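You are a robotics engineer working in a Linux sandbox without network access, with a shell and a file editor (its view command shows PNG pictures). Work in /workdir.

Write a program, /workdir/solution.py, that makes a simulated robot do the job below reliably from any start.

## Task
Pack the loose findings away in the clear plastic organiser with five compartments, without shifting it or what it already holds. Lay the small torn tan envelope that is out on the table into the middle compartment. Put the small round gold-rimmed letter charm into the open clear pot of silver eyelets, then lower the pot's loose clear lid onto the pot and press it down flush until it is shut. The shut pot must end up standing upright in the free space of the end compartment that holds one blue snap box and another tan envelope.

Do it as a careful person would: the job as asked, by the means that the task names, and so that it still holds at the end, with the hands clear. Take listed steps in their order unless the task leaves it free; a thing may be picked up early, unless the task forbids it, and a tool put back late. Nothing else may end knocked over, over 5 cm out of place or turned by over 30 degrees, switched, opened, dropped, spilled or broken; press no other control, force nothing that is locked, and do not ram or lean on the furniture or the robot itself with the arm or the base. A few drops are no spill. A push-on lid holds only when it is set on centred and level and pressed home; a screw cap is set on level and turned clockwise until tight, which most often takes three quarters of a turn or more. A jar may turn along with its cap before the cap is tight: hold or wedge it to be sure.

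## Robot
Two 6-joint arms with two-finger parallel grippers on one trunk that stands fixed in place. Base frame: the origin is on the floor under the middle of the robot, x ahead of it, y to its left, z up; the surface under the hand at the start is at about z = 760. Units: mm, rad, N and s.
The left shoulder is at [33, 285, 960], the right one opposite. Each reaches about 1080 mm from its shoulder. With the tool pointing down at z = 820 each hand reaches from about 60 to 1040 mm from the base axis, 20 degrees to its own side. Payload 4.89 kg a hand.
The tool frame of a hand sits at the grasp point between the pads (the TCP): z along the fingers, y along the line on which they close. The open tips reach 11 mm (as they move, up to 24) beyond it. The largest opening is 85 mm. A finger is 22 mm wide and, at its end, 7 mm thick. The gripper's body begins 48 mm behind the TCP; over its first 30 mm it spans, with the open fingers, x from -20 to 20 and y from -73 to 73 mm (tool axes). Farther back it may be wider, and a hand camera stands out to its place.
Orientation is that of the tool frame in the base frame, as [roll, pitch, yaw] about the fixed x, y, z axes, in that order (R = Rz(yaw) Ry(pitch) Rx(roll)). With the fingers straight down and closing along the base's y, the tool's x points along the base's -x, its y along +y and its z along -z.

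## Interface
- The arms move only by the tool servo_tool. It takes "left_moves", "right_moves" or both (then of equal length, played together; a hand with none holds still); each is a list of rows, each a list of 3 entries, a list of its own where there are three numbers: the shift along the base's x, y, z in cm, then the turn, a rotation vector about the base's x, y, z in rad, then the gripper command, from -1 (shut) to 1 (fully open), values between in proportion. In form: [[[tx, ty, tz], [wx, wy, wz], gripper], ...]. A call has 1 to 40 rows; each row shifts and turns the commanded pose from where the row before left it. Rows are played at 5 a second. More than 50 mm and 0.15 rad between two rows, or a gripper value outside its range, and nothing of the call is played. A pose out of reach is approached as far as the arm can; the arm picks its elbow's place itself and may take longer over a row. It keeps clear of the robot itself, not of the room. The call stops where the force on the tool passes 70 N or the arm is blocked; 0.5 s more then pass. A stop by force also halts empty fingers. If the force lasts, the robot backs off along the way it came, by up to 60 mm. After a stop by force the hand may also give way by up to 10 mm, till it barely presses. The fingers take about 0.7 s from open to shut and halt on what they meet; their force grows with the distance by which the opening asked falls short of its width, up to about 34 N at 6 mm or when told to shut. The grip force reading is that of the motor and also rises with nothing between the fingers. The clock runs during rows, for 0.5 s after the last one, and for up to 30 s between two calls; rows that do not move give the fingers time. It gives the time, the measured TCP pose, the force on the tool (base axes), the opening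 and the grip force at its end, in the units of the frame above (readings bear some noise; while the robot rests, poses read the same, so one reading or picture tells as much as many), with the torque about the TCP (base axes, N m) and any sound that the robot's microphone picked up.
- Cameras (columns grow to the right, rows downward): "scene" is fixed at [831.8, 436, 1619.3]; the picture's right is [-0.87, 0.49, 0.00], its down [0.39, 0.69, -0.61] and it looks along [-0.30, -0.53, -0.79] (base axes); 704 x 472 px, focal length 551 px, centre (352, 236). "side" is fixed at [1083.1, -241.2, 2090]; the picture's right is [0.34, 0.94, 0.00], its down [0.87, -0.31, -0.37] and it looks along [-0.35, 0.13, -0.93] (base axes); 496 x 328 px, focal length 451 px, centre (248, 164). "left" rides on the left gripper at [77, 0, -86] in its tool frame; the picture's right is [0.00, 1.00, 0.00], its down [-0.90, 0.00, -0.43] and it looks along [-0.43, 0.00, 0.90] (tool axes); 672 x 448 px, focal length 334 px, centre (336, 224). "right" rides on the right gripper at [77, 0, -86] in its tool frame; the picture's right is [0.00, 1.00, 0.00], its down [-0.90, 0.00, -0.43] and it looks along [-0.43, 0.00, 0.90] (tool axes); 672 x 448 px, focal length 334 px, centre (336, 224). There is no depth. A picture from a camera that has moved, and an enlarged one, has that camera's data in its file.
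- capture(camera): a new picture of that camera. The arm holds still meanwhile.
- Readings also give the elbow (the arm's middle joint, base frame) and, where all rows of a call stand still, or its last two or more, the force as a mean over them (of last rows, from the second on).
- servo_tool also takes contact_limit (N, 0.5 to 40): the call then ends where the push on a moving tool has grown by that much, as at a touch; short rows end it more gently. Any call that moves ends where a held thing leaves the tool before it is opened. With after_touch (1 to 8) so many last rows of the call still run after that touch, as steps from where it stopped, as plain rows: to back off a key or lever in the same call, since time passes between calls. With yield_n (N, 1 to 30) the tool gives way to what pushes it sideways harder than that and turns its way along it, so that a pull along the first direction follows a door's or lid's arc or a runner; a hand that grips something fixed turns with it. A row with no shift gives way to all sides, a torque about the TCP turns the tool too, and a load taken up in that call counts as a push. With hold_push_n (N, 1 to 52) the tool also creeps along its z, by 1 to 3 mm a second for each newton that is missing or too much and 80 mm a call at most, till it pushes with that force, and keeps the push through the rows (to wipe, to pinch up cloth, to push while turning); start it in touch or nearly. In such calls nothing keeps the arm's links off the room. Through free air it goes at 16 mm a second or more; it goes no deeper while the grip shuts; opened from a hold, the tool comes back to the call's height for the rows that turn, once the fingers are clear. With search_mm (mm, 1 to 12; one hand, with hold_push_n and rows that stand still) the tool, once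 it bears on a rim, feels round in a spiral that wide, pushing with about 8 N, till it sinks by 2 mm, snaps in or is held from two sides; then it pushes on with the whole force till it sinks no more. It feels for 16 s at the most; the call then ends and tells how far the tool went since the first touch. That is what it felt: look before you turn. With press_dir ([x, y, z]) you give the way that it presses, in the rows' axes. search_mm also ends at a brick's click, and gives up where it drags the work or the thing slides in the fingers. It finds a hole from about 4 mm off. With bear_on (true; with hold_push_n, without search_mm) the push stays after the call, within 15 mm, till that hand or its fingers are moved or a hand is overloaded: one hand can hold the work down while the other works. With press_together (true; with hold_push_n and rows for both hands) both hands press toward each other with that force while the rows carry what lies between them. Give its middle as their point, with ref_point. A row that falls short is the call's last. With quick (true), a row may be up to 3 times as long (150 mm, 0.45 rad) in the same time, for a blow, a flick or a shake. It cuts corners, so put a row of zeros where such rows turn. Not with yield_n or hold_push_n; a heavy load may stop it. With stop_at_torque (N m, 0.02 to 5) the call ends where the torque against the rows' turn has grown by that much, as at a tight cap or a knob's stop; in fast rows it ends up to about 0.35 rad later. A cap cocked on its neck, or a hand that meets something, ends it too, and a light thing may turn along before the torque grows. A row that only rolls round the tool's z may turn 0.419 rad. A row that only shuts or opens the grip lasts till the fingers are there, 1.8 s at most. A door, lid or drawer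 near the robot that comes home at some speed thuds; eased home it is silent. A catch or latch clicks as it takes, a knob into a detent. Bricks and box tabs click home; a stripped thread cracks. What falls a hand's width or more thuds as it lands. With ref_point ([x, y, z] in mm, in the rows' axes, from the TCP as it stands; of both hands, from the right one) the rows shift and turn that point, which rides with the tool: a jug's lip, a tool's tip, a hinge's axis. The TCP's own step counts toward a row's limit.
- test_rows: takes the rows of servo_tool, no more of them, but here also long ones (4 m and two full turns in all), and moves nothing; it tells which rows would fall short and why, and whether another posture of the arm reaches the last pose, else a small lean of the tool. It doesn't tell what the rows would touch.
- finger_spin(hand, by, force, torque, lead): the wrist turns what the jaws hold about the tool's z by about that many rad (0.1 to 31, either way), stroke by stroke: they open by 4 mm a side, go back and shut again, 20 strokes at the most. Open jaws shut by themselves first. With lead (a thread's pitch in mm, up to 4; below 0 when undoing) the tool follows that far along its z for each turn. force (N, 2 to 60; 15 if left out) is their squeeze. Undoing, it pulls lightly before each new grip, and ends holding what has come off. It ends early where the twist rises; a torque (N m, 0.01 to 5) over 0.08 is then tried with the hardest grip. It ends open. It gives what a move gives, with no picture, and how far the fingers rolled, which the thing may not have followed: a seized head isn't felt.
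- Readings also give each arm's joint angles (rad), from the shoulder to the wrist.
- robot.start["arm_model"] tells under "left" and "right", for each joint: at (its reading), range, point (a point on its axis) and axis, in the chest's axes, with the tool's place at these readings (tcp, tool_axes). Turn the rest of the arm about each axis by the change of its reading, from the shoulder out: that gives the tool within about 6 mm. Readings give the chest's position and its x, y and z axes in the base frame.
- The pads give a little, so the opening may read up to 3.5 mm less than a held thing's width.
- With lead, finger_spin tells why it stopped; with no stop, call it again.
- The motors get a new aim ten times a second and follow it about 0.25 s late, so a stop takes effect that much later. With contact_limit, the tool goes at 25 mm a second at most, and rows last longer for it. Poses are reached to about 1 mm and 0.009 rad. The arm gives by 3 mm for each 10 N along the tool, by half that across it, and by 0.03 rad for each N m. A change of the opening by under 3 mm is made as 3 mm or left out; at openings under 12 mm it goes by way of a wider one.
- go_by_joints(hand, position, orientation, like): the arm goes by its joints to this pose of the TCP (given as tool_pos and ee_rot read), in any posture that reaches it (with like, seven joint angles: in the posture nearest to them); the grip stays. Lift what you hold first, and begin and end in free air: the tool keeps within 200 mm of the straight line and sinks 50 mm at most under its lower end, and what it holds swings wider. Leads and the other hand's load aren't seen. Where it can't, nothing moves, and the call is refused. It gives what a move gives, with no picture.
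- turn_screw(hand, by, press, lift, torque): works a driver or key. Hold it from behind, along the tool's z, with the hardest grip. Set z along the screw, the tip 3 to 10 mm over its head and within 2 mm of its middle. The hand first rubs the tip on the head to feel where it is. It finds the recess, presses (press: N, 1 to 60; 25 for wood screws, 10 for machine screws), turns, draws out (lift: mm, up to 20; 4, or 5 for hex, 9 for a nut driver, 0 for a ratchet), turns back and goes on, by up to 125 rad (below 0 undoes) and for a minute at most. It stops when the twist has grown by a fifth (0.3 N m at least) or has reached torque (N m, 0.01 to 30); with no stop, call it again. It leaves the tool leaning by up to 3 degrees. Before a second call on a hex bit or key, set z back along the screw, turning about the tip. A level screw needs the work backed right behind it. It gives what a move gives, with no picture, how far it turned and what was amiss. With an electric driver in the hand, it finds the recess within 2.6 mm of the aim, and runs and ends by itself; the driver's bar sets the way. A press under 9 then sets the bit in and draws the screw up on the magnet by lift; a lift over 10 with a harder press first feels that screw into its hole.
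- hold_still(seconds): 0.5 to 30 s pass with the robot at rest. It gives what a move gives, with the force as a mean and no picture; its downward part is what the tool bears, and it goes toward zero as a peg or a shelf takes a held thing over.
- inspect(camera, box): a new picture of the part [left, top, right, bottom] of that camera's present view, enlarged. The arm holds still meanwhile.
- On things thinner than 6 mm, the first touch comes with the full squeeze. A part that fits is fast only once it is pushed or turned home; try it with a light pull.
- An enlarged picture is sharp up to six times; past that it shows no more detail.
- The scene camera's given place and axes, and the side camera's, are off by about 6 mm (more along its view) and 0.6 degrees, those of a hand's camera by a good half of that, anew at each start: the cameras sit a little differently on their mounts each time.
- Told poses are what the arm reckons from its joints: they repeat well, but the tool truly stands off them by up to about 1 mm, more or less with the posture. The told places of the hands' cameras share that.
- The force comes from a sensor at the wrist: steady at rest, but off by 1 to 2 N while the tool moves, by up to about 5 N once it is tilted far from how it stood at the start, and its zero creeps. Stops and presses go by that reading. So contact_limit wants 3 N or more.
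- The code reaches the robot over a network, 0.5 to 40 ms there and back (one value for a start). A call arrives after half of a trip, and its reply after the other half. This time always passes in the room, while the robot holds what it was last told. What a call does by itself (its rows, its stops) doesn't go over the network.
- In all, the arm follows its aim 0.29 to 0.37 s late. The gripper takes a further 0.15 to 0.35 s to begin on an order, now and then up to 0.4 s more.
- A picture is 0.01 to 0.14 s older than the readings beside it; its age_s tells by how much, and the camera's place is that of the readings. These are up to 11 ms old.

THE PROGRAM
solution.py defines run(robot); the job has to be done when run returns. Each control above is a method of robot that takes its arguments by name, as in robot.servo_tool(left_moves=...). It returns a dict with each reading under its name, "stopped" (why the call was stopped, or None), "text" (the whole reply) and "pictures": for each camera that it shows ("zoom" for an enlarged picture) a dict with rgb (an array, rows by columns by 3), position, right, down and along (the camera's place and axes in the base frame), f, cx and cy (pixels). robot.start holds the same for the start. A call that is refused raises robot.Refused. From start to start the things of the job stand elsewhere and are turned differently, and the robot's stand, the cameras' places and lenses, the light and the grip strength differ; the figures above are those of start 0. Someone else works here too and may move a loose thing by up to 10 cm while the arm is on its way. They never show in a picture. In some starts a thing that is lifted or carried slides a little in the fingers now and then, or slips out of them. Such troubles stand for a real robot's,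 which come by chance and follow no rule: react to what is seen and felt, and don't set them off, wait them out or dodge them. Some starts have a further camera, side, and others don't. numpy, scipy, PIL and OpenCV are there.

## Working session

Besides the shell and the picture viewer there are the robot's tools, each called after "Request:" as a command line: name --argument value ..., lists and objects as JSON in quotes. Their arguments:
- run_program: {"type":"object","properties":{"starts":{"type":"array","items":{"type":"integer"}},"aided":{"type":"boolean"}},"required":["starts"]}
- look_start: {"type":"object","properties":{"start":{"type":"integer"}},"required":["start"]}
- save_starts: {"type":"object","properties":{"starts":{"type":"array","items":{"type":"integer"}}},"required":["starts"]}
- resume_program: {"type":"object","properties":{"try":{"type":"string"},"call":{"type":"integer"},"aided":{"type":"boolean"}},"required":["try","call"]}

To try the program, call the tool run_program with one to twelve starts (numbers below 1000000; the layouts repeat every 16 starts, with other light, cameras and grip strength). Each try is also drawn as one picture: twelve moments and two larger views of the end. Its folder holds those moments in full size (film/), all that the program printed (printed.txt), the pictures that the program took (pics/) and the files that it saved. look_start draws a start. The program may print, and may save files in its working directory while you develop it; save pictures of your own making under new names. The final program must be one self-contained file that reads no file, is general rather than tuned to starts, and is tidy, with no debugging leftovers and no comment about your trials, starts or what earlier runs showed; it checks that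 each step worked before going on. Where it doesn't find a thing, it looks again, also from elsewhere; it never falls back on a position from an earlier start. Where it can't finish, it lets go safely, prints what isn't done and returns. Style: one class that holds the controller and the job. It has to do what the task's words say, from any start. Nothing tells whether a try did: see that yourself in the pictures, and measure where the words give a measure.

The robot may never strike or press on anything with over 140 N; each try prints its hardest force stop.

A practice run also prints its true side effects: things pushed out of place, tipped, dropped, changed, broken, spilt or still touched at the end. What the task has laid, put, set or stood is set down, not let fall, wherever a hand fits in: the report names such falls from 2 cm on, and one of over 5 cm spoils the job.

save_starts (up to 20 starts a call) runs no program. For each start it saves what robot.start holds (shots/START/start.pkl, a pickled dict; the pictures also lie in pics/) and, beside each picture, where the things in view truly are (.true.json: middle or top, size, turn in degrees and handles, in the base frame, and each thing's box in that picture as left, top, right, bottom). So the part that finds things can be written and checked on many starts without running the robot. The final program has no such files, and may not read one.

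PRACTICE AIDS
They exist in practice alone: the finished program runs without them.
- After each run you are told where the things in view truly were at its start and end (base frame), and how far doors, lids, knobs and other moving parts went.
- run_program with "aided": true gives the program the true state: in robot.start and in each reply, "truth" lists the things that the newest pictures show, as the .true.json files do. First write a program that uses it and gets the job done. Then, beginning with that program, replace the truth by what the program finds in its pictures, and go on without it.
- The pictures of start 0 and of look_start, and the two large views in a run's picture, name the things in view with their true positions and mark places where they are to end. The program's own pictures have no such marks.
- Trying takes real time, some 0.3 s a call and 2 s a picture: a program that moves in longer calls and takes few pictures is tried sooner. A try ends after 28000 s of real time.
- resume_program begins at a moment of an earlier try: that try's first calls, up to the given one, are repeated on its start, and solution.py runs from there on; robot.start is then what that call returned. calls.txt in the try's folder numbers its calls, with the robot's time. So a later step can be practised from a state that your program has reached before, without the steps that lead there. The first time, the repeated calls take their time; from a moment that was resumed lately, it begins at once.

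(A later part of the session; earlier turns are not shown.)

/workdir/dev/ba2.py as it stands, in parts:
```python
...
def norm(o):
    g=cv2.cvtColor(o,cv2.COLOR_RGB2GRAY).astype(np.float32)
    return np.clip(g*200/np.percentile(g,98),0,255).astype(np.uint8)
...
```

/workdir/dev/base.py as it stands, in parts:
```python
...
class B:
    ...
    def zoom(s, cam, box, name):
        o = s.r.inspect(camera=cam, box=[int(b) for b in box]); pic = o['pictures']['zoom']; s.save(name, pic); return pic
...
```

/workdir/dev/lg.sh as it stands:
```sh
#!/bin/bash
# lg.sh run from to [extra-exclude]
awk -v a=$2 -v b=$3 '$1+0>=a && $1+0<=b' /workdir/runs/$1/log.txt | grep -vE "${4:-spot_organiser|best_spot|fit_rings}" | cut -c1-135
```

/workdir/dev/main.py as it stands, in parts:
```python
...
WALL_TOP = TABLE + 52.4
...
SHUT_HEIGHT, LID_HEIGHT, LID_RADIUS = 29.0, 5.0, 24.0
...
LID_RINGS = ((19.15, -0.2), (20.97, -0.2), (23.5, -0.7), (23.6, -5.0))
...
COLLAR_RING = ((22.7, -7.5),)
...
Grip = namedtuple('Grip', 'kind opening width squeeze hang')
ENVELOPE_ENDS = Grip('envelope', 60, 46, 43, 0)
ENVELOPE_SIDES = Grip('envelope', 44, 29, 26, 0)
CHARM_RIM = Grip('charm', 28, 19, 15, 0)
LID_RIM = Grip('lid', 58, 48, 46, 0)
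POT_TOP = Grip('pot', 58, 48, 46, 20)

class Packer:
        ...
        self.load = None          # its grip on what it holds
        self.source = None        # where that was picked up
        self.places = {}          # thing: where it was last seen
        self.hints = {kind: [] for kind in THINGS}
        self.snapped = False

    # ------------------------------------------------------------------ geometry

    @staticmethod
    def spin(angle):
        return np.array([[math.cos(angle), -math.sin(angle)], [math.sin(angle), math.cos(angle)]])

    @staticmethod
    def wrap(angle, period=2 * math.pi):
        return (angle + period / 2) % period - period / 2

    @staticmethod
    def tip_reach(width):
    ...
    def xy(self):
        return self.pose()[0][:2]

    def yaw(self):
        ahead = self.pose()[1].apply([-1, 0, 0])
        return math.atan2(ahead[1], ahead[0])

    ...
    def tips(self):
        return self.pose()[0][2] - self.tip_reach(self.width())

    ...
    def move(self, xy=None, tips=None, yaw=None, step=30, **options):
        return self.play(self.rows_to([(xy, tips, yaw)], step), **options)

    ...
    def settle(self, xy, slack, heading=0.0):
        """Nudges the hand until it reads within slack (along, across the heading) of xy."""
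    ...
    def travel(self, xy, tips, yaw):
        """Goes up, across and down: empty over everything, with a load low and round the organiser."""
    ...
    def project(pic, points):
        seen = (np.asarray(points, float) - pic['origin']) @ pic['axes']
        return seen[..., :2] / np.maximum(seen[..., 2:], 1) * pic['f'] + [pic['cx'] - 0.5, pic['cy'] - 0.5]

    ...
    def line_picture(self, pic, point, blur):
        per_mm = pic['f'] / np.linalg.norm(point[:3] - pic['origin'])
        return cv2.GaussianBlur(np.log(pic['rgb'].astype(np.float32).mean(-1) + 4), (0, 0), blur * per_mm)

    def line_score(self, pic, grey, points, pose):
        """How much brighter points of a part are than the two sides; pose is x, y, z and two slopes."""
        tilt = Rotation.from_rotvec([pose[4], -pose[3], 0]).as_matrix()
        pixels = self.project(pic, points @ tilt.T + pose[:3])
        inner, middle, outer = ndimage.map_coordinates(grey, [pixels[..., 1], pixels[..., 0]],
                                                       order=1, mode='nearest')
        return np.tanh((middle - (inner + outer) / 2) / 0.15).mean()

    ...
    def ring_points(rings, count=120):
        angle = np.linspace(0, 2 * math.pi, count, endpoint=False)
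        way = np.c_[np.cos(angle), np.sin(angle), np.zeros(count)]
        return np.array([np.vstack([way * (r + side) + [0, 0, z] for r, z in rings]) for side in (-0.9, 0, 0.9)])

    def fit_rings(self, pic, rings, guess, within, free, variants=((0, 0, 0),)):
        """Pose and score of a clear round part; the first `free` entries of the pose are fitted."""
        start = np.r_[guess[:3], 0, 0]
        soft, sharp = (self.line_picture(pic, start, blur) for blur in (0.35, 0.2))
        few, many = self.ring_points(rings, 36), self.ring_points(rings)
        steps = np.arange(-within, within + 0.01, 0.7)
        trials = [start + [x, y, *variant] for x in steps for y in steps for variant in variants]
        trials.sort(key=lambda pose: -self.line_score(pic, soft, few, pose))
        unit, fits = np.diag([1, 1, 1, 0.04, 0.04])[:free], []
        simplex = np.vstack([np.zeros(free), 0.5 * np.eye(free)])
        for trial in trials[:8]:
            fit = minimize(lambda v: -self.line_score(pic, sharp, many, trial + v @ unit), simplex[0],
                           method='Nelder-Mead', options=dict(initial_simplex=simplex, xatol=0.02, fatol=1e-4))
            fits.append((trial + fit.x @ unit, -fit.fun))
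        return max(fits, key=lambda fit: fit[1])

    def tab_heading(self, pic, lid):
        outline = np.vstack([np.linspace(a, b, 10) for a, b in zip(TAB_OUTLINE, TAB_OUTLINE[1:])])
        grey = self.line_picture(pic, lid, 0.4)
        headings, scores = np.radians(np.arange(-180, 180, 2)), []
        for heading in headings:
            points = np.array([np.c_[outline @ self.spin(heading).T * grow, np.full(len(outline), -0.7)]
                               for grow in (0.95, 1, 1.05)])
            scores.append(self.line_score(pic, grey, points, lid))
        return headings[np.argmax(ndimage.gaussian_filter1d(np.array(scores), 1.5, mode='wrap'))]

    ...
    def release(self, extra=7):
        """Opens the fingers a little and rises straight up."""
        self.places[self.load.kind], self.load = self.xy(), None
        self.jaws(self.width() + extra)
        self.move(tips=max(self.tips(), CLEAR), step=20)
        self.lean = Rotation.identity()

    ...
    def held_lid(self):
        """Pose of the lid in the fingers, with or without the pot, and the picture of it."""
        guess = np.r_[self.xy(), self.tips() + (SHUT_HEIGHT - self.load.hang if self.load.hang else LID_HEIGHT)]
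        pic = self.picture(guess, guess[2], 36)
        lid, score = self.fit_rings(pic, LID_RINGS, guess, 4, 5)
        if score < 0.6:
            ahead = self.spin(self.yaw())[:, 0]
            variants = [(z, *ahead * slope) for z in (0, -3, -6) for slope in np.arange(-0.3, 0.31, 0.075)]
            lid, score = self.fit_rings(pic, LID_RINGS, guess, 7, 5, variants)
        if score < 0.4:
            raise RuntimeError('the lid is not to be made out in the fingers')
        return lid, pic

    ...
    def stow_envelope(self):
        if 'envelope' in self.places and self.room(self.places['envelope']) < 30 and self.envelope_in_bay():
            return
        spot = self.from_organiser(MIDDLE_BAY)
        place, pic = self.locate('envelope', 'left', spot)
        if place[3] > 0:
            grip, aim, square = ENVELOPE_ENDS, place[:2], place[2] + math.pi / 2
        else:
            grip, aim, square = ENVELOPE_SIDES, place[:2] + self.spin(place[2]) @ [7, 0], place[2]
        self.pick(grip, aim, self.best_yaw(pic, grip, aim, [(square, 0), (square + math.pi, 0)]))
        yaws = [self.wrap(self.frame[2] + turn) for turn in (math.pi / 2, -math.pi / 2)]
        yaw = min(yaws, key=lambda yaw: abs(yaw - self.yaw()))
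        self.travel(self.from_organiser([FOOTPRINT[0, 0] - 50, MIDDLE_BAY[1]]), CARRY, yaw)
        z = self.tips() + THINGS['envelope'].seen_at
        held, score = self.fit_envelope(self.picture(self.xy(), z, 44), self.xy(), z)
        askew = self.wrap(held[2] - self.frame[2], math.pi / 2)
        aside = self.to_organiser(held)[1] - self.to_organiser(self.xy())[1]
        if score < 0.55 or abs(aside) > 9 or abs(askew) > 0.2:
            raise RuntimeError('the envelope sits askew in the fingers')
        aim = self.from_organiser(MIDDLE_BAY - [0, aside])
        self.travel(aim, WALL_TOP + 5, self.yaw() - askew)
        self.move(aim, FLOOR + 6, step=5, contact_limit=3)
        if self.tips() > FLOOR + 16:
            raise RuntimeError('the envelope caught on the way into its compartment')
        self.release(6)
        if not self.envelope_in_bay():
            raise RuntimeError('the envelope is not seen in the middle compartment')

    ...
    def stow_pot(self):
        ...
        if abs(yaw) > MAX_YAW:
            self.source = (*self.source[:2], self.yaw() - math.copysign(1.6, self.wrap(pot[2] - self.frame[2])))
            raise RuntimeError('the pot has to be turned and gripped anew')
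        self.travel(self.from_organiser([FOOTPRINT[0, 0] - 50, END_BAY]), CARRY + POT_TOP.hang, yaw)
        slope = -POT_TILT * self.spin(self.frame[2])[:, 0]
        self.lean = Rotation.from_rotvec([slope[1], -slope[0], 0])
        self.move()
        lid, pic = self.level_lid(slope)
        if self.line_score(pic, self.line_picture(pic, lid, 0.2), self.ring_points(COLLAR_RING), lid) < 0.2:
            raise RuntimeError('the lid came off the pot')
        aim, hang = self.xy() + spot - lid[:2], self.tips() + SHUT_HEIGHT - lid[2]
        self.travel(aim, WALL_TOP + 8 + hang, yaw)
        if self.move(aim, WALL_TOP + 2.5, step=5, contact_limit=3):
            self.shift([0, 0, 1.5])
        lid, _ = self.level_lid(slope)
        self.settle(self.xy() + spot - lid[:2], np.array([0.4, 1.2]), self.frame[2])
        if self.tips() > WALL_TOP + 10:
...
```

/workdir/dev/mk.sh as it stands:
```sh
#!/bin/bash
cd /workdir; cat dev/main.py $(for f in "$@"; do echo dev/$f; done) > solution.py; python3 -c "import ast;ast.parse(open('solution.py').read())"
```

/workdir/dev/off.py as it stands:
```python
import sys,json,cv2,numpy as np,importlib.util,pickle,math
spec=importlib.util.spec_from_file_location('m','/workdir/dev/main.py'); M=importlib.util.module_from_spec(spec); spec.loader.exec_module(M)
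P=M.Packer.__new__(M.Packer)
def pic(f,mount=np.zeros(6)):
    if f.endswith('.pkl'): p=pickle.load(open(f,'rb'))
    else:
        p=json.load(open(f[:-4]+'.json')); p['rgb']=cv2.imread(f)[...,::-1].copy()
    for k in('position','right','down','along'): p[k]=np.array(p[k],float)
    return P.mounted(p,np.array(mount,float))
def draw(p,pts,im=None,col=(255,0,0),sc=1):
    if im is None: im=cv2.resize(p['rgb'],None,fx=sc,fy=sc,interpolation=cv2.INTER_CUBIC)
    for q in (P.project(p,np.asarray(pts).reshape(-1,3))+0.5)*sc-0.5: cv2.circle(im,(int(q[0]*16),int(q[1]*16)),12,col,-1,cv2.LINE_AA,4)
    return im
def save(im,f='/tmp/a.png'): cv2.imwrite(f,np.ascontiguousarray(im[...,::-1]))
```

```bash
cd /workdir && cat > dev/ed.py <<'E'
s=open('/workdir/dev/main.py').read()
def rep(a,b,new):
    global s
    assert s.count(a)==1,(s.count(a),a)
    i=s.index(a); j=s.index(b,i) if b else len(s); s=s[:i]+new+s[j:]
def sub(a,b):
    global s
    assert s.count(a)==1,(s.count(a),a); s=s.replace(a,b)
def done(): open('/workdir/dev/main.py','w').write(s)
E
python3 - <<'E'
import sys; sys.path.insert(0,'dev')
from ed import *
rep("    def line_score(","    @staticmethod\n    def ring_points",'''    def line_scores(self, pic, grey, points, poses):
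        """How much brighter points of a part are than their two sides; a pose is x, y, z and two slopes."""
        poses = np.atleast_2d(poses)
        tilts = Rotation.from_rotvec(np.c_[poses[:, 4], -poses[:, 3], np.zeros(len(poses))]).as_matrix()
        pixels = self.project(pic, points[:, None] @ tilts.transpose(0, 2, 1) + poses[:, None, :3])
        inner, middle, outer = ndimage.map_coordinates(grey, [pixels[..., 1], pixels[..., 0]],
                                                       order=1, mode='nearest')
        return np.tanh((middle - (inner + outer) / 2) / 0.15).mean(-1)

''')
rep("    def fit_rings(","    def tab_heading",'''    def fit_rings(self, pic, rings, guess, within, free):
        """Pose and score of a clear round part; the first `free` entries of the pose are fitted."""
        soft, sharp = (self.line_picture(pic, guess, blur) for blur in (0.35, 0.2))
        few, many = self.ring_points(rings, 24), self.ring_points(rings)
        steps = np.arange(-within, within + 0.01, 0.7)
        ahead = self.spin(self.yaw())[:, 0]
        heights, slopes = ((1, -2, -5), np.arange(-0.3, 0.31, 0.05)) if free == 5 else ((0,), (0,))
        trials = np.r_[guess[:3], 0, 0] + [(x, y, z, *ahead * slope)
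                                           for x, y, z, slope in itertools.product(steps, steps, heights, slopes)]
        unit, fits = np.diag([1, 1, 1, 0.04, 0.04])[:free], []
        simplex = np.vstack([np.zeros(free), 0.5 * np.eye(free)])
        for trial in trials[np.argsort(-self.line_scores(pic, soft, few, trials))[:8]]:
            fit = minimize(lambda v: -self.line_scores(pic, sharp, many, trial + v @ unit)[0], simplex[0],
                           method='Nelder-Mead', options=dict(initial_simplex=simplex, xatol=0.03, fatol=1e-3))
            fits.append((trial + fit.x @ unit, -fit.fun))
        return max(fits, key=lambda fit: fit[1])

''')
sub("scores.append(self.line_score(pic, grey, points, lid))","scores.append(self.line_scores(pic, grey, points, lid)[0])")
rep("        lid, score = self.fit_rings(pic, LID_RINGS, guess, 4, 5)\n","            raise RuntimeError('the lid is not to be made out in the fingers')","""        lid, score = self.fit_rings(pic, LID_RINGS, guess, 4, 5)
        if score < 0.6:
""")
rep("        if self.line_score(pic, self.line_picture(pic, lid, 0.2)","        self.release(6)\n        if not self.pot_in_bay",'''        if self.line_scores(pic, self.line_picture(pic, lid, 0.2), self.ring_points(COLLAR_RING), lid) < 0.2:
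            raise RuntimeError('the lid came off the pot')
        aim = self.xy() + spot - lid[:2] + self.spin(self.frame[2]) @ [3, 0]       # well clear of the wall
        self.travel(aim, WALL_TOP + 8 + self.tips() + SHUT_HEIGHT - lid[2], yaw)
        if self.move(aim, WALL_TOP + 2.5, step=5, contact_limit=3):
            raise RuntimeError('the pot caught on the way into its compartment')
        lid, _ = self.held_lid()
        if np.hypot(*lid[3:] - slope) > 0.045 or np.linalg.norm(spot - lid[:2]) > 6:
            raise RuntimeError('the pot has slid in the fingers')
        foot = SHUT_HEIGHT / 2 * (lid[3:] - slope)
        self.settle(self.xy() + spot - lid[:2] - foot, np.array([0.35, 1.2]), self.frame[2])
''')
sub("Grip('lid', 58, 48, 46, 0)","Grip('lid', 58, 48, 44, 0)")
sub("Grip('pot', 58, 48, 46, 20)","Grip('pot', 58, 48, 44, 20)")
sub("Grip('envelope', 60, 46, 43, 0)","Grip('envelope', 60, 46, 42, 0)")
sub("Grip('envelope', 44, 29, 26, 0)","Grip('envelope', 44, 29, 25, 0)")
done()
E
python3 - <<'E'
import sys,re,glob,time; sys.path.insert(0,'/workdir/dev')
from off import *
d='/workdir/runs/024_start4'; L=open(d+'/log.txt').read()
m=[float(x) for x in re.search(r'calibrate -> None right \[(.*?)\]',L).group(1).split()]
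P.yaw=lambda:0.0
n=0
for f in sorted(glob.glob(d+'/pics/*zoom.png')):
    p=pic(f,m)
    if abs(p['axes'][2,2]+0.9)>0.012 and 915<p['origin'][2]<945:
        g=np.array([618.1,-8.6,827.4]) if p['origin'][0]<720 and n%5==0 else np.array([696.6,-8.9,824])
        t=time.process_time(); r,sc=P.fit_rings(p,M.LID_RINGS,g,4,5); print(f[-12:],r.round(2),round(sc,2),round(time.process_time()-t,2),P.line_scores(p,P.line_picture(p,r,0.2),P.ring_points(M.COLLAR_RING),r).round(2)); n+=1
        if n==5: break
E
```

```text
187_zoom.png [ 6.1784e+02 -9.3400e+00  8.2728e+02 -6.0000e-02  0.0000e+00] 0.82 0.47 [0.52]
191_zoom.png [ 6.9679e+02 -9.5900e+00  8.2354e+02 -7.0000e-02  0.0000e+00] 0.88 0.35 [0.66]
193_zoom.png [ 6.9630e+02 -9.7600e+00  8.2374e+02 -1.3000e-01 -0.0000e+00] 0.89 0.36 [0.66]
195_zoom.png [ 6.9695e+02 -9.6500e+00  8.2422e+02 -6.0000e-02  1.0000e-02] 0.89 0.36 [0.64]
197_zoom.png [ 6.9560e+02 -9.9300e+00  8.2382e+02 -1.4000e-01 -1.0000e-02] 0.89 0.34 [0.64]
```

```bash
cd /workdir && dev/mk.sh dbg.py
```

```text
(no output)
```

Request:
run_program --starts '[3,4,5,6,7]' --aided true

```text
start 3: the program crashed; ended at 0 s after 0 calls; force stops 0; side effects: none; picture: runs/025_start3/film.png
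truly, at the start (base frame, mm): torn envelope middle [685.0, 340.0, 765.0], turned -30.0 degrees; organiser third bay top [798.0, 149.0, 762.0], turned -90.0 degrees; letter charm middle [590.0, -232.0, 761.0], turned 22.0 degrees; eyelet pot middle [498.0, 41.0, 773.0], turned -109.0 degrees; organiser fifth bay top [798.0, 41.0, 762.0], turned -90.0 degrees; jet button middle [728.0, 283.0, 773.0], turned -70.0 degrees; brass button middle [736.0, 275.0, 774.0], turned -70.0 degrees; navy button middle [737.0, 261.0, 774.0], turned -70.0 degrees; green button middle [749.0, 282.0, 774.0], turned -70.0 degrees; gem jar lid middle [729.0, 203.0, 782.0], turned -90.0 degrees; maroon button middle [760.0, 281.0, 774.0], turned -70.0 degrees; cream button middle [761.0, 262.0, 774.0], turned -70.0 degrees; purple gem jar middle [742.0, 203.0, 782.0], turned -90.0 degrees; black button middle [771.0, 281.0, 773.0], turned -70.0 degrees; brad box middle [750.0, 262.0, 767.0], turned -90.0 degrees; topaz gem jar middle [762.0, 203.0, 782.0], turned -90.0 degrees
truly, at the end (base frame, mm): torn envelope middle [685.0, 340.0, 765.0], turned -30.0 degrees; organiser third bay top [798.0, 149.0, 762.0], turned -90.0 degrees; letter charm middle [590.0, -232.0, 761.0], turned 22.0 degrees; eyelet pot middle [498.0, 41.0, 773.0], turned -109.0 degrees; organiser fifth bay top [798.0, 41.0, 762.0], turned -90.0 degrees; jet button middle [728.0, 283.0, 773.0], turned -70.0 degrees; brass button middle [736.0, 275.0, 774.0], turned -70.0 degrees; navy button middle [737.0, 261.0, 774.0], turned -70.0 degrees; green button middle [749.0, 282.0, 774.0], turned -70.0 degrees; gem jar lid middle [729.0, 203.0, 782.0], turned -90.0 degrees; maroon button middle [760.0, 281.0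, 774.0], turned -70.0 degrees; cream button middle [761.0, 262.0, 774.0], turned -70.0 degrees; purple gem jar middle [742.0, 203.0, 782.0], turned -90.0 degrees; black button middle [771.0, 281.0, 773.0], turned -70.0 degrees; brad box middle [750.0, 262.0, 767.0], turned -90.0 degrees; topaz gem jar middle [762.0, 203.0, 782.0], turned -90.0 degrees
Traceback (most recent call last):
  File "solution.py", line 916, in <module>
    _ls=Packer.line_score
        ^^^^^^^^^^^^^^^^^
AttributeError: type object 'Packer' has no attribute 'line_score'. Did you mean: 'line_scores'?

start 4: the program crashed; ended at 0 s after 0 calls; force stops 0; side effects: none; picture: runs/025_start4/film.png
truly, at the start (base frame, mm): torn envelope middle [543.0, 198.0, 765.0], turned -150.0 degrees; organiser third bay top [748.0, 99.0, 762.0], turned -90.0 degrees; letter charm middle [610.0, -116.0, 761.0], turned 41.0 degrees; eyelet pot middle [535.0, -336.0, 773.0], turned 47.0 degrees; organiser fifth bay top [748.0, -9.0, 762.0], turned -90.0 degrees; black eyelet middle [734.0, -434.0, 770.0], turned -90.0 degrees; eyelet dish middle [750.0, -430.0, 772.0], turned -90.0 degrees; gem jar lid middle [679.0, 153.0, 782.0], turned -90.0 degrees; setting mat middle [730.0, -235.0, 761.0], turned -88.0 degrees; purple gem jar middle [692.0, 153.0, 782.0], turned -90.0 degrees; eyelet pot lid middle [553.0, 20.0, 762.0], turned -90.0 degrees; sorting dish middle [885.0, -430.0, 772.0], turned -90.0 degrees; topaz gem jar middle [712.0, 153.0, 782.0], turned -90.0 degrees; navy button middle [687.0, 211.0, 774.0], turned -70.0 degrees; brass button middle [686.0, 225.0, 774.0], turned -70.0 degrees; amber gem jar middle [732.0, 153.0, 782.0], turned -90.0 degrees
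truly, at the end (base frame, mm): torn envelope middle [543.0, 198.0, 765.0], turned -150.0 degrees; organiser third bay top [748.0, 99.0, 762.0], turned -90.0 degrees; letter charm middle [610.0, -116.0, 761.0], turned 41.0 degrees; eyelet pot middle [535.0, -336.0, 773.0], turned 47.0 degrees; organiser fifth bay top [748.0, -9.0, 762.0], turned -90.0 degrees; black eyelet middle [734.0, -434.0, 770.0], turned -90.0 degrees; eyelet dish middle [750.0, -430.0, 772.0], turned -90.0 degrees; gem jar lid middle [679.0, 153.0, 782.0], turned -90.0 degrees; setting mat middle [730.0, -235.0, 761.0], turned -88.0 degrees; purple gem jar middle [692.0, 153.0, 782.0], turned -90.0 degrees; eyelet pot lid middle [553.0, 20.0, 762.0], turned -90.0 degrees; sorting dish middle [885.0, -430.0, 772.0], turned -90.0 degrees; topaz gem jar middle [712.0, 153.0, 782.0], turned -90.0 degrees; navy button middle [687.0, 211.0, 774.0], turned -70.0 degrees; brass button middle [686.0, 225.0, 774.0], turned -70.0 degrees; amber gem jar middle [732.0, 153.0, 782.0], turned -90.0 degrees
Traceback (most recent call last):
  File "solution.py", line 916, in <module>
    _ls=Packer.line_score
        ^^^^^^^^^^^^^^^^^
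AttributeError: type object 'Packer' has no attribute 'line_score'. Did you mean: 'line_scores'?

start 5: the program crashed; ended at 0 s after 0 calls; force stops 0; side effects: none; picture: runs/025_start5/film.png
truly, at the start (base frame, mm): torn envelope middle [508.0, -14.0, 765.0], turned -141.0 degrees; organiser third bay top [798.0, 49.0, 762.0], turned -90.0 degrees; letter charm middle [483.0, -156.0, 761.0], turned 131.0 degrees; eyelet pot middle [656.0, -310.0, 773.0], turned 14.0 degrees; organiser fifth bay top [798.0, -59.0, 762.0], turned -90.0 degrees; eyelet pot lid middle [603.0, -30.0, 762.0], turned -90.0 degrees; gem jar lid middle [729.0, 103.0, 782.0], turned -90.0 degrees; purple gem jar middle [742.0, 103.0, 782.0], turned -90.0 degrees; topaz gem jar middle [762.0, 103.0, 782.0], turned -90.0 degrees; brass button middle [736.0, 175.0, 774.0], turned -70.0 degrees; gold star snap box middle [757.0, -5.0, 773.0], turned -91.0 degrees; ribbon slide middle [757.0, 48.0, 763.0], turned -90.0 degrees; green button middle [749.0, 182.0, 774.0], turned -70.0 degrees; brad box middle [749.0, 162.0, 767.0], turned -90.0 degrees; cream button middle [761.0, 162.0, 774.0], turned -70.0 degrees; amber gem jar middle [782.0, 103.0, 782.0], turned -90.0 degrees
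truly, at the end (base frame, mm): torn envelope middle [508.0, -14.0, 765.0], turned -141.0 degrees; organiser third bay top [798.0, 49.0, 762.0], turned -90.0 degrees; letter charm middle [483.0, -156.0, 761.0], turned 131.0 degrees; eyelet pot middle [656.0, -310.0, 773.0], turned 14.0 degrees; organiser fifth bay top [798.0, -59.0, 762.0], turned -90.0 degrees; eyelet pot lid middle [603.0, -30.0, 762.0], turned -90.0 degrees; gem jar lid middle [729.0, 103.0, 782.0], turned -90.0 degrees; purple gem jar middle [742.0, 103.0, 782.0], turned -90.0 degrees; topaz gem jar middle [762.0, 103.0, 782.0], turned -90.0 degrees; brass button middle [736.0, 175.0, 774.0], turned -70.0 degrees; gold star snap box middle [757.0, -5.0, 773.0], turned -91.0 degrees; ribbon slide middle [757.0, 48.0, 763.0], turned -90.0 degrees; green button middle [749.0, 182.0, 774.0], turned -70.0 degrees; brad box middle [749.0, 162.0, 767.0], turned -90.0 degrees; cream button middle [761.0, 162.0, 774.0], turned -70.0 degrees; amber gem jar middle [782.0, 103.0, 782.0], turned -90.0 degrees
Traceback (most recent call last):
  File "solution.py", line 916, in <module>
    _ls=Packer.line_score
        ^^^^^^^^^^^^^^^^^
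AttributeError: type object 'Packer' has no attribute 'line_score'. Did you mean: 'line_scores'?

start 6: the program crashed; ended at 0 s after 0 calls; force stops 0; side effects: none; picture: runs/025_start6/film.png
truly, at the start (base frame, mm): torn envelope middle [511.0, -13.0, 765.0], turned 55.0 degrees; organiser third bay top [798.0, 49.0, 762.0], turned -90.0 degrees; letter charm middle [540.0, -158.0, 761.0], turned -100.0 degrees; eyelet pot middle [508.0, -216.0, 773.0], turned 123.0 degrees; organiser fifth bay top [798.0, -59.0, 762.0], turned -90.0 degrees; gem jar lid middle [729.0, 103.0, 782.0], turned -90.0 degrees; eyelet pot lid middle [603.0, -30.0, 762.0], turned -90.0 degrees; purple gem jar middle [742.0, 103.0, 782.0], turned -90.0 degrees; brass button middle [736.0, 175.0, 774.0], turned -70.0 degrees; topaz gem jar middle [762.0, 103.0, 782.0], turned -90.0 degrees; cream button middle [761.0, 162.0, 774.0], turned -70.0 degrees; brad box middle [749.0, 162.0, 767.0], turned -90.0 degrees; maroon button middle [760.0, 181.0, 774.0], turned -70.0 degrees; amber gem jar middle [782.0, 103.0, 782.0], turned -90.0 degrees; ribbon slide middle [757.0, 48.0, 763.0], turned -90.0 degrees; black button middle [771.0, 181.0, 773.0], turned -70.0 degrees
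truly, at the end (base frame, mm): torn envelope middle [511.0, -13.0, 765.0], turned 55.0 degrees; organiser third bay top [798.0, 49.0, 762.0], turned -90.0 degrees; letter charm middle [540.0, -158.0, 761.0], turned -100.0 degrees; eyelet pot middle [508.0, -216.0, 773.0], turned 123.0 degrees; organiser fifth bay top [798.0, -59.0, 762.0], turned -90.0 degrees; gem jar lid middle [729.0, 103.0, 782.0], turned -90.0 degrees; eyelet pot lid middle [603.0, -30.0, 762.0], turned -90.0 degrees; purple gem jar middle [742.0, 103.0, 782.0], turned -90.0 degrees; brass button middle [736.0, 175.0, 774.0], turned -70.0 degrees; topaz gem jar middle [762.0, 103.0, 782.0], turned -90.0 degrees; cream button middle [761.0, 162.0, 774.0], turned -70.0 degrees; brad box middle [749.0, 162.0, 767.0], turned -90.0 degrees; maroon button middle [760.0, 181.0, 774.0], turned -70.0 degrees; amber gem jar middle [782.0, 103.0, 782.0], turned -90.0 degrees; ribbon slide middle [757.0, 48.0, 763.0], turned -90.0 degrees; black button middle [771.0, 181.0, 773.0], turned -70.0 degrees
Traceback (most recent call last):
  File "solution.py", line 916, in <module>
    _ls=Packer.line_score
        ^^^^^^^^^^^^^^^^^
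AttributeError: type object 'Packer' has no attribute 'line_score'. Did you mean: 'line_scores'?

start 7: the program crashed; ended at 0 s after 0 calls; force stops 0; side effects: none; picture: runs/025_start7/film.png
truly, at the start (base frame, mm): torn envelope middle [661.0, 336.0, 765.0], turned -26.0 degrees; organiser third bay top [798.0, 99.0, 762.0], turned -90.0 degrees; letter charm middle [639.0, -279.0, 761.0], turned -29.0 degrees; eyelet pot middle [452.0, 35.0, 773.0], turned -31.0 degrees; organiser fifth bay top [798.0, -9.0, 762.0], turned -90.0 degrees; brass button middle [736.0, 225.0, 774.0], turned -70.0 degrees; navy button middle [737.0, 211.0, 774.0], turned -70.0 degrees; gem jar lid middle [729.0, 153.0, 782.0], turned -90.0 degrees; green button middle [749.0, 232.0, 774.0], turned -70.0 degrees; purple gem jar middle [742.0, 153.0, 782.0], turned -90.0 degrees; maroon button middle [760.0, 231.0, 774.0], turned -70.0 degrees; cream button middle [761.0, 212.0, 774.0], turned -70.0 degrees; brad box middle [750.0, 212.0, 767.0], turned -90.0 degrees; black button middle [771.0, 231.0, 773.0], turned -70.0 degrees; topaz gem jar middle [762.0, 153.0, 782.0], turned -90.0 degrees; amber gem jar middle [782.0, 153.0, 782.0], turned -90.0 degrees
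truly, at the end (base frame, mm): torn envelope middle [661.0, 336.0, 765.0], turned -26.0 degrees; organiser third bay top [798.0, 99.0, 762.0], turned -90.0 degrees; letter charm middle [639.0, -279.0, 761.0], turned -29.0 degrees; eyelet pot middle [452.0, 35.0, 773.0], turned -31.0 degrees; organiser fifth bay top [798.0, -9.0, 762.0], turned -90.0 degrees; brass button middle [736.0, 225.0, 774.0], turned -70.0 degrees; navy button middle [737.0, 211.0, 774.0], turned -70.0 degrees; gem jar lid middle [729.0, 153.0, 782.0], turned -90.0 degrees; green button middle [749.0, 232.0, 774.0], turned -70.0 degrees; purple gem jar middle [742.0, 153.0, 782.0], turned -90.0 degrees; maroon button middle [760.0, 231.0, 774.0], turned -70.0 degrees; cream button middle [761.0, 212.0, 774.0], turned -70.0 degrees; brad box middle [750.0, 212.0, 767.0], turned -90.0 degrees; black button middle [771.0, 231.0, 773.0], turned -70.0 degrees; topaz gem jar middle [762.0, 153.0, 782.0], turned -90.0 degrees; amber gem jar middle [782.0, 153.0, 782.0], turned -90.0 degrees
Traceback (most recent call last):
  File "solution.py", line 916, in <module>
    _ls=Packer.line_score
        ^^^^^^^^^^^^^^^^^
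AttributeError: type object 'Packer' has no attribute 'line_score'. Did you mean: 'line_scores'?
```

```bash
cd /workdir && grep END runs/025_*/log.txt | cut -c6-300
```

```text
(no output)
```

```bash
cd /workdir && sed -i '/^_ls=Packer/d' dev/dbg.py && cat > dev/chk.py <<'E'
import ast,runpy,os,re,builtins,symtable
os.chdir('/tmp'); src=open('/workdir/solution.py').read(); g=runpy.run_path('/workdir/solution.py'); P=g['Packer']
main=open('/workdir/dev/main.py').read()
attrs=set(re.findall(r'self\.(\w+)',main)); assigned=set(n.attr for n in ast.walk(ast.parse(main)) if isinstance(n,ast.Attribute) and isinstance(n.ctx,ast.Store))
for a in attrs-assigned:
    if not hasattr(P,a): print('NO ATTR',a)
def walk(t):
    for s in t.get_symbols():
        if s.is_global() and s.is_referenced() and s.get_name() not in g and not hasattr(builtins,s.get_name()): print('UNDEF',s.get_name(),t.get_name())
    for c in t.get_children(): walk(c)
walk(symtable.symtable(src,'s','exec'))
for n in list(vars(P))+[k for k in g if k.isupper()]:
    if not n.startswith('_') and n in main and len(re.findall(r'\b'+n+r'\b',main))==1 and n!='L': print('UNUSED',n)
for i,l in enumerate(main.split('\n')):
    if len(l)>120: print('LONG',i+1)
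E
sed -i 's#python3 -c .*#python3 dev/chk.py#' dev/mk.sh; dev/mk.sh dbg.py
```

```text
(no output)
```

Request:
run_program --starts '[3,4,5,6]' --aided true

```text
start 3: the program ran to its end; ended at 363 s after 246 calls; force stops 0; side effects: none; picture: runs/026_start3/film.png
truly, at the start (base frame, mm): torn envelope middle [685.0, 340.0, 765.0], turned -30.0 degrees; organiser third bay top [798.0, 149.0, 762.0], turned -90.0 degrees; letter charm middle [590.0, -232.0, 761.0], turned 22.0 degrees; eyelet pot middle [498.0, 41.0, 773.0], turned -109.0 degrees; organiser fifth bay top [798.0, 41.0, 762.0], turned -90.0 degrees; jet button middle [728.0, 283.0, 773.0], turned -70.0 degrees; brass button middle [736.0, 275.0, 774.0], turned -70.0 degrees; navy button middle [737.0, 261.0, 774.0], turned -70.0 degrees; green button middle [749.0, 282.0, 774.0], turned -70.0 degrees; gem jar lid middle [729.0, 203.0, 782.0], turned -90.0 degrees; maroon button middle [760.0, 281.0, 774.0], turned -70.0 degrees; cream button middle [761.0, 262.0, 774.0], turned -70.0 degrees; purple gem jar middle [742.0, 203.0, 782.0], turned -90.0 degrees; black button middle [771.0, 281.0, 773.0], turned -70.0 degrees; brad box middle [750.0, 262.0, 767.0], turned -90.0 degrees; topaz gem jar middle [762.0, 203.0, 782.0], turned -90.0 degrees
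truly, at the end (base frame, mm): torn envelope middle [785.0, 147.0, 769.0], turned -86.0 degrees; organiser third bay top [798.0, 149.0, 762.0], turned -90.0 degrees; letter charm middle [745.0, 44.0, 776.0], turned 42.0 degrees; eyelet pot middle [746.0, 40.0, 775.0], turned -113.0 degrees; organiser fifth bay top [798.0, 41.0, 762.0], turned -90.0 degrees; yellow eyelet setter middle [915.0, 112.0, 840.0], turned -89.0 degrees; yellow setter grip middle [952.0, 112.0, 865.0], slid to -0.0 (shut 0.0, open 40.0); eyelet pot lid middle [748.0, 40.0, 788.0], turned -94.0 degrees; black star snap box middle [863.0, 95.0, 790.0], turned -90.0 degrees; pewter flower snap box middle [805.0, 38.0, 773.0], turned -90.0 degrees; organiser lid middle [951.0, 149.0, 854.0], turned to 144.2 degrees (shut 0.0, open 144.0); moonstone envelope middle [849.0, 40.0, 777.0], turned -90.0 degrees; bronze flower snap box middle [833.0, 95.0, 773.0], turned -90.0 degrees; gold star snap box middle [757.0, 95.0, 773.0], turned -91.0 degrees; bead organiser middle [801.0, 150.0, 787.0], turned -90.0 degrees; beaded wire middle [824.0, 149.0, 765.0], turned -91.0 degrees
truly, parts that move: teal setter grip slides from 0 (shut) to 40 (open) mm: -0 at the start, -0 to -0 on the way, -0 at the end; yellow setter grip slides from 0 (shut) to 40 (open) mm: -0 at the start, -0 to -0 on the way, -0 at the end; organiser lid turns from 0 (shut) to 144 (open) degrees: 144.1 at the start, 144.1 to 144.2 on the way, 144.2 at the end; red setter grip slides from 0 (shut) to 40 (open) mm: -0 at the start, -0 to -0 on the way, -0 at the end
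lay the envelope into the middle compartment: the fingers missed the envelope
lay the envelope into the middle compartment: the envelope slipped out of the fingers
All is packed.

start 4: the program ran to its end; ended at 573 s after 383 calls; force stops 0; side effects: envelope torn was dropped, not set down; torn envelope was let fall 5 cm into its place; picture: runs/026_start4/film.png
truly, at the start (base frame, mm): torn envelope middle [543.0, 198.0, 765.0], turned -150.0 degrees; organiser third bay top [748.0, 99.0, 762.0], turned -90.0 degrees; letter charm middle [610.0, -116.0, 761.0], turned 41.0 degrees; eyelet pot middle [535.0, -336.0, 773.0], turned 47.0 degrees; organiser fifth bay top [748.0, -9.0, 762.0], turned -90.0 degrees; black eyelet middle [734.0, -434.0, 770.0], turned -90.0 degrees; eyelet dish middle [750.0, -430.0, 772.0], turned -90.0 degrees; gem jar lid middle [679.0, 153.0, 782.0], turned -90.0 degrees; setting mat middle [730.0, -235.0, 761.0], turned -88.0 degrees; purple gem jar middle [692.0, 153.0, 782.0], turned -90.0 degrees; eyelet pot lid middle [553.0, 20.0, 762.0], turned -90.0 degrees; sorting dish middle [885.0, -430.0, 772.0], turned -90.0 degrees; topaz gem jar middle [712.0, 153.0, 782.0], turned -90.0 degrees; navy button middle [687.0, 211.0, 774.0], turned -70.0 degrees; brass button middle [686.0, 225.0, 774.0], turned -70.0 degrees; amber gem jar middle [732.0, 153.0, 782.0], turned -90.0 degrees
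truly, at the end (base frame, mm): torn envelope middle [747.0, 101.0, 769.0], turned -105.0 degrees; organiser third bay top [748.0, 99.0, 762.0], turned -90.0 degrees; letter charm middle [541.0, -339.0, 774.0], turned 60.0 degrees; eyelet pot middle [544.0, -337.0, 773.0], turned 47.0 degrees; organiser fifth bay top [748.0, -9.0, 762.0], turned -90.0 degrees
truly, parts that move: bead scale tare button slides from 0 (shut) to 2 (open) mm: -0 at the start, -0 to -0 on the way, -0 at the end; yellow setter grip slides from 0 (shut) to 40 (open) mm: -0 at the start, -0 to -0 on the way, -0 at the end; organiser lid turns from 0 (shut) to 144 (open) degrees: 144.1 at the start, 144.1 to 144.1 on the way, 144.1 at the end; red setter grip slides from 0 (shut) to 40 (open) mm: -0 at the start, -0 to -0 on the way, -0 at the end; teal setter grip slides from 0 (shut) to 40 (open) mm: -0 at the start, -0 to -0 on the way, -0 at the end
lay the envelope into the middle compartment: the envelope slipped out of the fingers
shut the pot: the lid slipped out of the fingers
shut the pot: the lid does not go onto the pot
shut the pot: the lid does not go onto the pot
shut the pot: the lid is not to be made out in the fingers
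shut the pot: the lid does not go onto the pot
shut the pot: the lid does not go onto the pot
shut the pot: the lid does not go onto the pot
shut the pot: the lid does not go onto the pot
shut the pot: the lid does not go onto the pot
shut the pot: the lid does not go onto the pot
shut the pot: the lid slipped out of the fingers
shut the pot: the lid does not go onto the pot
Not done: shut the pot; stand the pot in the end compartment

start 5: the program ran to its end; ended at 422 s after 273 calls; force stops 0; side effects: none; picture: runs/026_start5/film.png
truly, at the start (base frame, mm): torn envelope middle [508.0, -14.0, 765.0], turned -141.0 degrees; organiser third bay top [798.0, 49.0, 762.0], turned -90.0 degrees; letter charm middle [483.0, -156.0, 761.0], turned 131.0 degrees; eyelet pot middle [656.0, -310.0, 773.0], turned 14.0 degrees; organiser fifth bay top [798.0, -59.0, 762.0], turned -90.0 degrees; eyelet pot lid middle [603.0, -30.0, 762.0], turned -90.0 degrees; gem jar lid middle [729.0, 103.0, 782.0], turned -90.0 degrees; purple gem jar middle [742.0, 103.0, 782.0], turned -90.0 degrees; topaz gem jar middle [762.0, 103.0, 782.0], turned -90.0 degrees; brass button middle [736.0, 175.0, 774.0], turned -70.0 degrees; gold star snap box middle [757.0, -5.0, 773.0], turned -91.0 degrees; ribbon slide middle [757.0, 48.0, 763.0], turned -90.0 degrees; green button middle [749.0, 182.0, 774.0], turned -70.0 degrees; brad box middle [749.0, 162.0, 767.0], turned -90.0 degrees; cream button middle [761.0, 162.0, 774.0], turned -70.0 degrees; amber gem jar middle [782.0, 103.0, 782.0], turned -90.0 degrees
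truly, at the end (base frame, mm): torn envelope middle [678.0, 47.0, 765.0], turned -75.0 degrees; organiser third bay top [798.0, 49.0, 762.0], turned -90.0 degrees; letter charm middle [740.0, -61.0, 776.0], turned 122.0 degrees; eyelet pot middle [745.0, -59.0, 775.0], turned 13.0 degrees; organiser fifth bay top [798.0, -59.0, 762.0], turned -90.0 degrees; yellow setter grip middle [952.0, 13.0, 865.0], slid to -0.0 (shut 0.0, open 40.0); yellow eyelet setter middle [915.0, 12.0, 840.0], turned -89.0 degrees; organiser lid middle [951.0, 49.0, 854.0], turned to 144.2 degrees (shut 0.0, open 144.0); eyelet pot lid middle [748.0, -60.0, 789.0], turned -93.0 degrees; black star snap box middle [863.0, -5.0, 790.0], turned -90.0 degrees; pewter flower snap box middle [805.0, -62.0, 773.0], turned -90.0 degrees; teal eyelet setter middle [943.0, 124.0, 858.0], turned 99.0 degrees; teal setter grip middle [905.0, 115.0, 833.0], slid to -0.0 (shut 0.0, open 40.0); moonstone envelope middle [849.0, -60.0, 777.0], turned -90.0 degrees; bronze flower snap box middle [833.0, -5.0, 773.0], turned -90.0 degrees; gold star snap box middle [757.0, -5.0, 773.0], turned -91.0 degrees
truly, parts that move: yellow setter grip slides from 0 (shut) to 40 (open) mm: -0 at the start, -0 to -0 on the way, -0 at the end; organiser lid turns from 0 (shut) to 144 (open) degrees: 144.1 at the start, 144.1 to 144.2 on the way, 144.2 at the end; red setter grip slides from 0 (shut) to 40 (open) mm: -0 at the start, -0 to -0 on the way, -0 at the end; teal setter grip slides from 0 (shut) to 40 (open) mm: -0 at the start, -0 to -0 on the way, -0 at the end; press lever turns from -48 (shut) to 1 (open) degrees: -48 at the start, -48 to -48 on the way, -48 at the end
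lay the envelope into the middle compartment: the envelope slipped out of the fingers
lay the envelope into the middle compartment: the fingers met something on the way down to the envelope
lay the envelope into the middle compartment: the fingers met something on the way down to the envelope
lay the envelope into the middle compartment: the fingers met something on the way down to the envelope
lay the envelope into the middle compartment: the fingers met something on the way down to the envelope
lay the envelope into the middle compartment: the fingers met something on the way down to the envelope
lay the envelope into the middle compartment: the fingers met something on the way down to the envelope
lay the envelope into the middle compartment: the fingers met something on the way down to the envelope
lay the envelope into the middle compartment: the fingers met something on the way down to the envelope
lay the envelope into the middle compartment: the fingers met something on the way down to the envelope
lay the envelope into the middle compartment: the fingers met something on the way down to the envelope
lay the envelope into the middle compartment: the fingers met something on the way down to the envelope
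Not done: lay the envelope into the middle compartment

start 6: the program ran to its end; ended at 671 s after 465 calls; force stops 0; side effects: none; picture: runs/026_start6/film.png
truly, at the start (base frame, mm): torn envelope middle [511.0, -13.0, 765.0], turned 55.0 degrees; organiser third bay top [798.0, 49.0, 762.0], turned -90.0 degrees; letter charm middle [540.0, -158.0, 761.0], turned -100.0 degrees; eyelet pot middle [508.0, -216.0, 773.0], turned 123.0 degrees; organiser fifth bay top [798.0, -59.0, 762.0], turned -90.0 degrees; gem jar lid middle [729.0, 103.0, 782.0], turned -90.0 degrees; eyelet pot lid middle [603.0, -30.0, 762.0], turned -90.0 degrees; purple gem jar middle [742.0, 103.0, 782.0], turned -90.0 degrees; brass button middle [736.0, 175.0, 774.0], turned -70.0 degrees; topaz gem jar middle [762.0, 103.0, 782.0], turned -90.0 degrees; cream button middle [761.0, 162.0, 774.0], turned -70.0 degrees; brad box middle [749.0, 162.0, 767.0], turned -90.0 degrees; maroon button middle [760.0, 181.0, 774.0], turned -70.0 degrees; amber gem jar middle [782.0, 103.0, 782.0], turned -90.0 degrees; ribbon slide middle [757.0, 48.0, 763.0], turned -90.0 degrees; black button middle [771.0, 181.0, 773.0], turned -70.0 degrees
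truly, at the end (base frame, mm): torn envelope middle [784.0, 52.0, 769.0], turned 94.0 degrees; organiser third bay top [798.0, 49.0, 762.0], turned -90.0 degrees; letter charm middle [517.0, -215.0, 773.0], turned -86.0 degrees; eyelet pot middle [513.0, -215.0, 773.0], turned 120.0 degrees; organiser fifth bay top [798.0, -59.0, 762.0], turned -90.0 degrees; yellow setter grip middle [952.0, 12.0, 865.0], slid to -0.0 (shut 0.0, open 40.0); yellow eyelet setter middle [915.0, 12.0, 840.0], turned -90.0 degrees; organiser lid middle [951.0, 49.0, 854.0], turned to 144.1 degrees (shut 0.0, open 144.0); black star snap box middle [863.0, -5.0, 790.0], turned -90.0 degrees; teal setter grip middle [905.0, 115.0, 833.0], slid to -0.0 (shut 0.0, open 40.0); teal eyelet setter middle [943.0, 123.0, 858.0], turned 99.0 degrees; bead organiser middle [801.0, 50.0, 787.0], turned -90.0 degrees; gold star snap box middle [757.0, -5.0, 773.0], turned -91.0 degrees; bronze flower snap box middle [833.0, -5.0, 773.0], turned -90.0 degrees; pewter flower snap box middle [805.0, -62.0, 773.0], turned -90.0 degrees; moonstone envelope middle [849.0, -61.0, 777.0], turned -90.0 degrees
truly, parts that move: yellow setter grip slides from 0 (shut) to 40 (open) mm: -0 at the start, -0 to -0 on the way, -0 at the end; organiser lid turns from 0 (shut) to 144 (open) degrees: 144.1 at the start, 144.1 to 144.1 on the way, 144.1 at the end; red setter grip slides from 0 (shut) to 40 (open) mm: -0 at the start, -0 to -0 on the way, -0 at the end; teal setter grip slides from 0 (shut) to 40 (open) mm: -0 at the start, -0 to -0 on the way, -0 at the end; press lever turns from -48 (shut) to 1 (open) degrees: -48 at the start, -48 to -48 on the way, -48 at the end
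lay the envelope into the middle compartment: the fingers missed the envelope
stand the pot in the end compartment: the pot has slid in the fingers
stand the pot in the end compartment: the pot has slid in the fingers
stand the pot in the end compartment: the pot has slid in the fingers
stand the pot in the end compartment: the pot has slid in the fingers
stand the pot in the end compartment: the pot has slid in the fingers
stand the pot in the end compartment: the pot has slid in the fingers
stand the pot in the end compartment: the pot has slid in the fingers
stand the pot in the end compartment: the pot has slid in the fingers
stand the pot in the end compartment: the pot has slid in the fingers
stand the pot in the end compartment: the pot has slid in the fingers
stand the pot in the end compartment: the pot has slid in the fingers
stand the pot in the end compartment: the pot has slid in the fingers
Not done: stand the pot in the end compartment
```

```bash
cd /workdir && grep END runs/026_*/log.txt | cut -c6-300
```

```text
026_start3/log.txt:END envelope [-13, 106, 7] t0; charm [-53, 3, 14] t6; pot [-52, -1, 13] t0; lid [-50, -1, 26] t0
026_start4/log.txt:END envelope [-1, 110, 7] t5; charm [-207, -330, 12] t3; pot [-204, -328, 11] t0
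026_start5/log.txt:END envelope [-120, 106, 3] t0; charm [-58, -2, 14] t4; pot [-53, 0, 13] t0; lid [-50, -1, 27] t0
026_start6/log.txt:END envelope [-14, 111, 7] t3; charm [-281, -156, 11] t7; pot [-285, -156, 11] t0
```

```bash
cd /workdir && for s in 3 4 5 6; do echo S$s; grep -E "jaws 42|left the tool|missed the env" runs/026_start$s/log.txt | cut -c1-62 | head -6; done; echo; awk '/locate lid/{p=1} p' runs/026_start4/log.txt | grep -E "jaws 44|held_lid|shift [56] |TEXT|bring" | head -22 | cut -c1-120; echo;  awk '/measure_gap/{p=1} p' runs/026_start6/log.txt | grep -E "measure|jaws 44|held_lid|TEXT|locate" | head -12 | cut -c1-120
```

```text
S3
82s jaws 42 -> None [685.50 342.10] 759.66 w 42.20 0.10 F 1.90
84s pick RAISED RuntimeError('the fingers missed the envelope'
106s jaws 42 -> None [637.80 394.10] 759.81 w 46.50 7.90 F 2.4
109s TEXT [657.20 244.30] 797.27 stopped in row 6 (left hand):
130s jaws 42 -> None [662.20 298.90] 760.11 w 46.50 7.50 F 1.9
S4
84s jaws 42 -> None [543.90 198.10] 760.21 w 45.90 11.60 F 0.4
91s TEXT [732.00 100.70] 816.26 stopped in row 9 (left hand): 
203s TEXT [541.40 -174.70] 797.60 stopped in row 7 (right hand
521s TEXT [531.30 -121.30] 797.39 stopped in row 11 (right han
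S5
145s jaws 42 -> None [508.90 -14.60] 760.23 w 46.00 9.60 F 0.8
149s TEXT [669.90 49.00] 797.10 stopped in row 10 (left hand):
S6
142s jaws 42 -> None [509.00 -13.70] 759.86 w 42.90 1.20 F 2.7
143s pick RAISED RuntimeError('the fingers missed the envelope
165s jaws 42 -> None [466.20 46.40] 760.01 w 45.90 6.70 F 1.20

199s jaws 44 -> None [549.80 20.00] 760.14 w 47.90 17.50 F 0.20 
203s TEXT [541.40 -174.70] 797.60 stopped in row 7 (right hand): the held thing left the tool; the commanded pose is now
203s bring_over_pot RAISED RuntimeError('the lid slipped out of the fingers')
224s jaws 44 -> None [537.50 -117.40] 760.34 w 47.90 18.20 F 0.60 
228s bring_over_pot -0.00 -> [533.50 -336.68]
228s held_lid -> ([532.42 -337.54 799.36 -0.013 -0.015] .) rel [-0.68 -0.64 1.62]
231s shift 5 -> True [527.40 -336.50] 790.54 w 47.30 16.90 F 1.00 
235s shift 5 -> True [538.20 -335.70] 787.94 w 47.30 16.40 F 1.00 
260s jaws 44 -> None [535.80 -116.50] 760.14 w 47.90 18.10 F 0.60 
264s bring_over_pot -0.00 -> [534.22 -336.26]
264s held_lid -> ([532.63 -337.35 801.41 -0.002 0.024] .) rel [-0.77 -0.45 3.37]
267s shift 5 -> True [528.70 -336.00] 789.74 w 47.90 17.70 F 0.80 
271s shift 5 -> True [539.90 -336.30] 786.94 w 47.90 17.50 F 0.90 
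295s jaws 44 -> None [537.30 -117.70] 760.34 w 47.90 18.00 F 2.90 
299s bring_over_pot -0.00 -> [534.76 -336.67]
299s held_lid RAISED RuntimeError('the lid is not to be made out in the fingers')
324s jaws 44 -> None [535.50 -117.40] 760.44 w 47.90 17.30 F 3.20 
328s bring_over_pot -0.00 -> [534.65 -336.45]
328s held_lid -> ([533.64 -337.13 800.84 0.003 -0.024] .) rel [-0.86 -0.63 3.00]
332s shift 5 -> True [527.90 -335.70] 789.64 w 47.90 19.10 F 1.40 
336s shift 5 -> True [539.20 -335.90] 787.14 w 47.90 19.00 F 0.60 
360s jaws 44 -> None [535.00 -118.40] 760.44 w 47.90 17.90 F 0.20 

277s measure_gap -> [746.38 -59.52] [768.87 -50.87 0.002] [-22.51 -8.60]
280s locate pot right [746.38 -59.52] -> ([511.26 -215.57 0.21] .)
289s jaws 44 -> None [512.20 -216.00] 780.37 w 47.50 20.00 F 0.50 
295s held_lid -> ([666.92 -60.55 828.02 -0.054 -0.015] .) rel [-1.38 -0.35 9.65]
296s TEXT [688.10 -59.60] 840.37 right hand out of reach, approached as far as the arm can: row 3 (row 3: the arm would 
297s TEXT [688.80 -59.90] 840.47 right hand out of reach, approached as far as the arm can: row 1 (row 1: the arm would 
297s held_lid -> ([687.21 -60.09 850.02 -0.057 -0.007] .) rel [-1.59 -0.19 9.55]
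308s TEXT [802.30 -67.60] 845.63 right hand out of reach, approached as far as the arm can: row 8 (row 8: the arm would 
310s TEXT [800.70 -67.50] 845.33 right hand out of reach, approached as far as the arm can: row 1 (row 1: the arm would 
310s measure_gap -> [746.56 -58.89] [768.99 -50.32 -0.002] [-22.42 -8.60]
312s locate pot right [746.56 -58.89] -> ([510.98 -215.19 0.21] .)
321s jaws 44 -> None [510.90 -215.10] 779.77 w 47.50 20.10 F 0.60 
```

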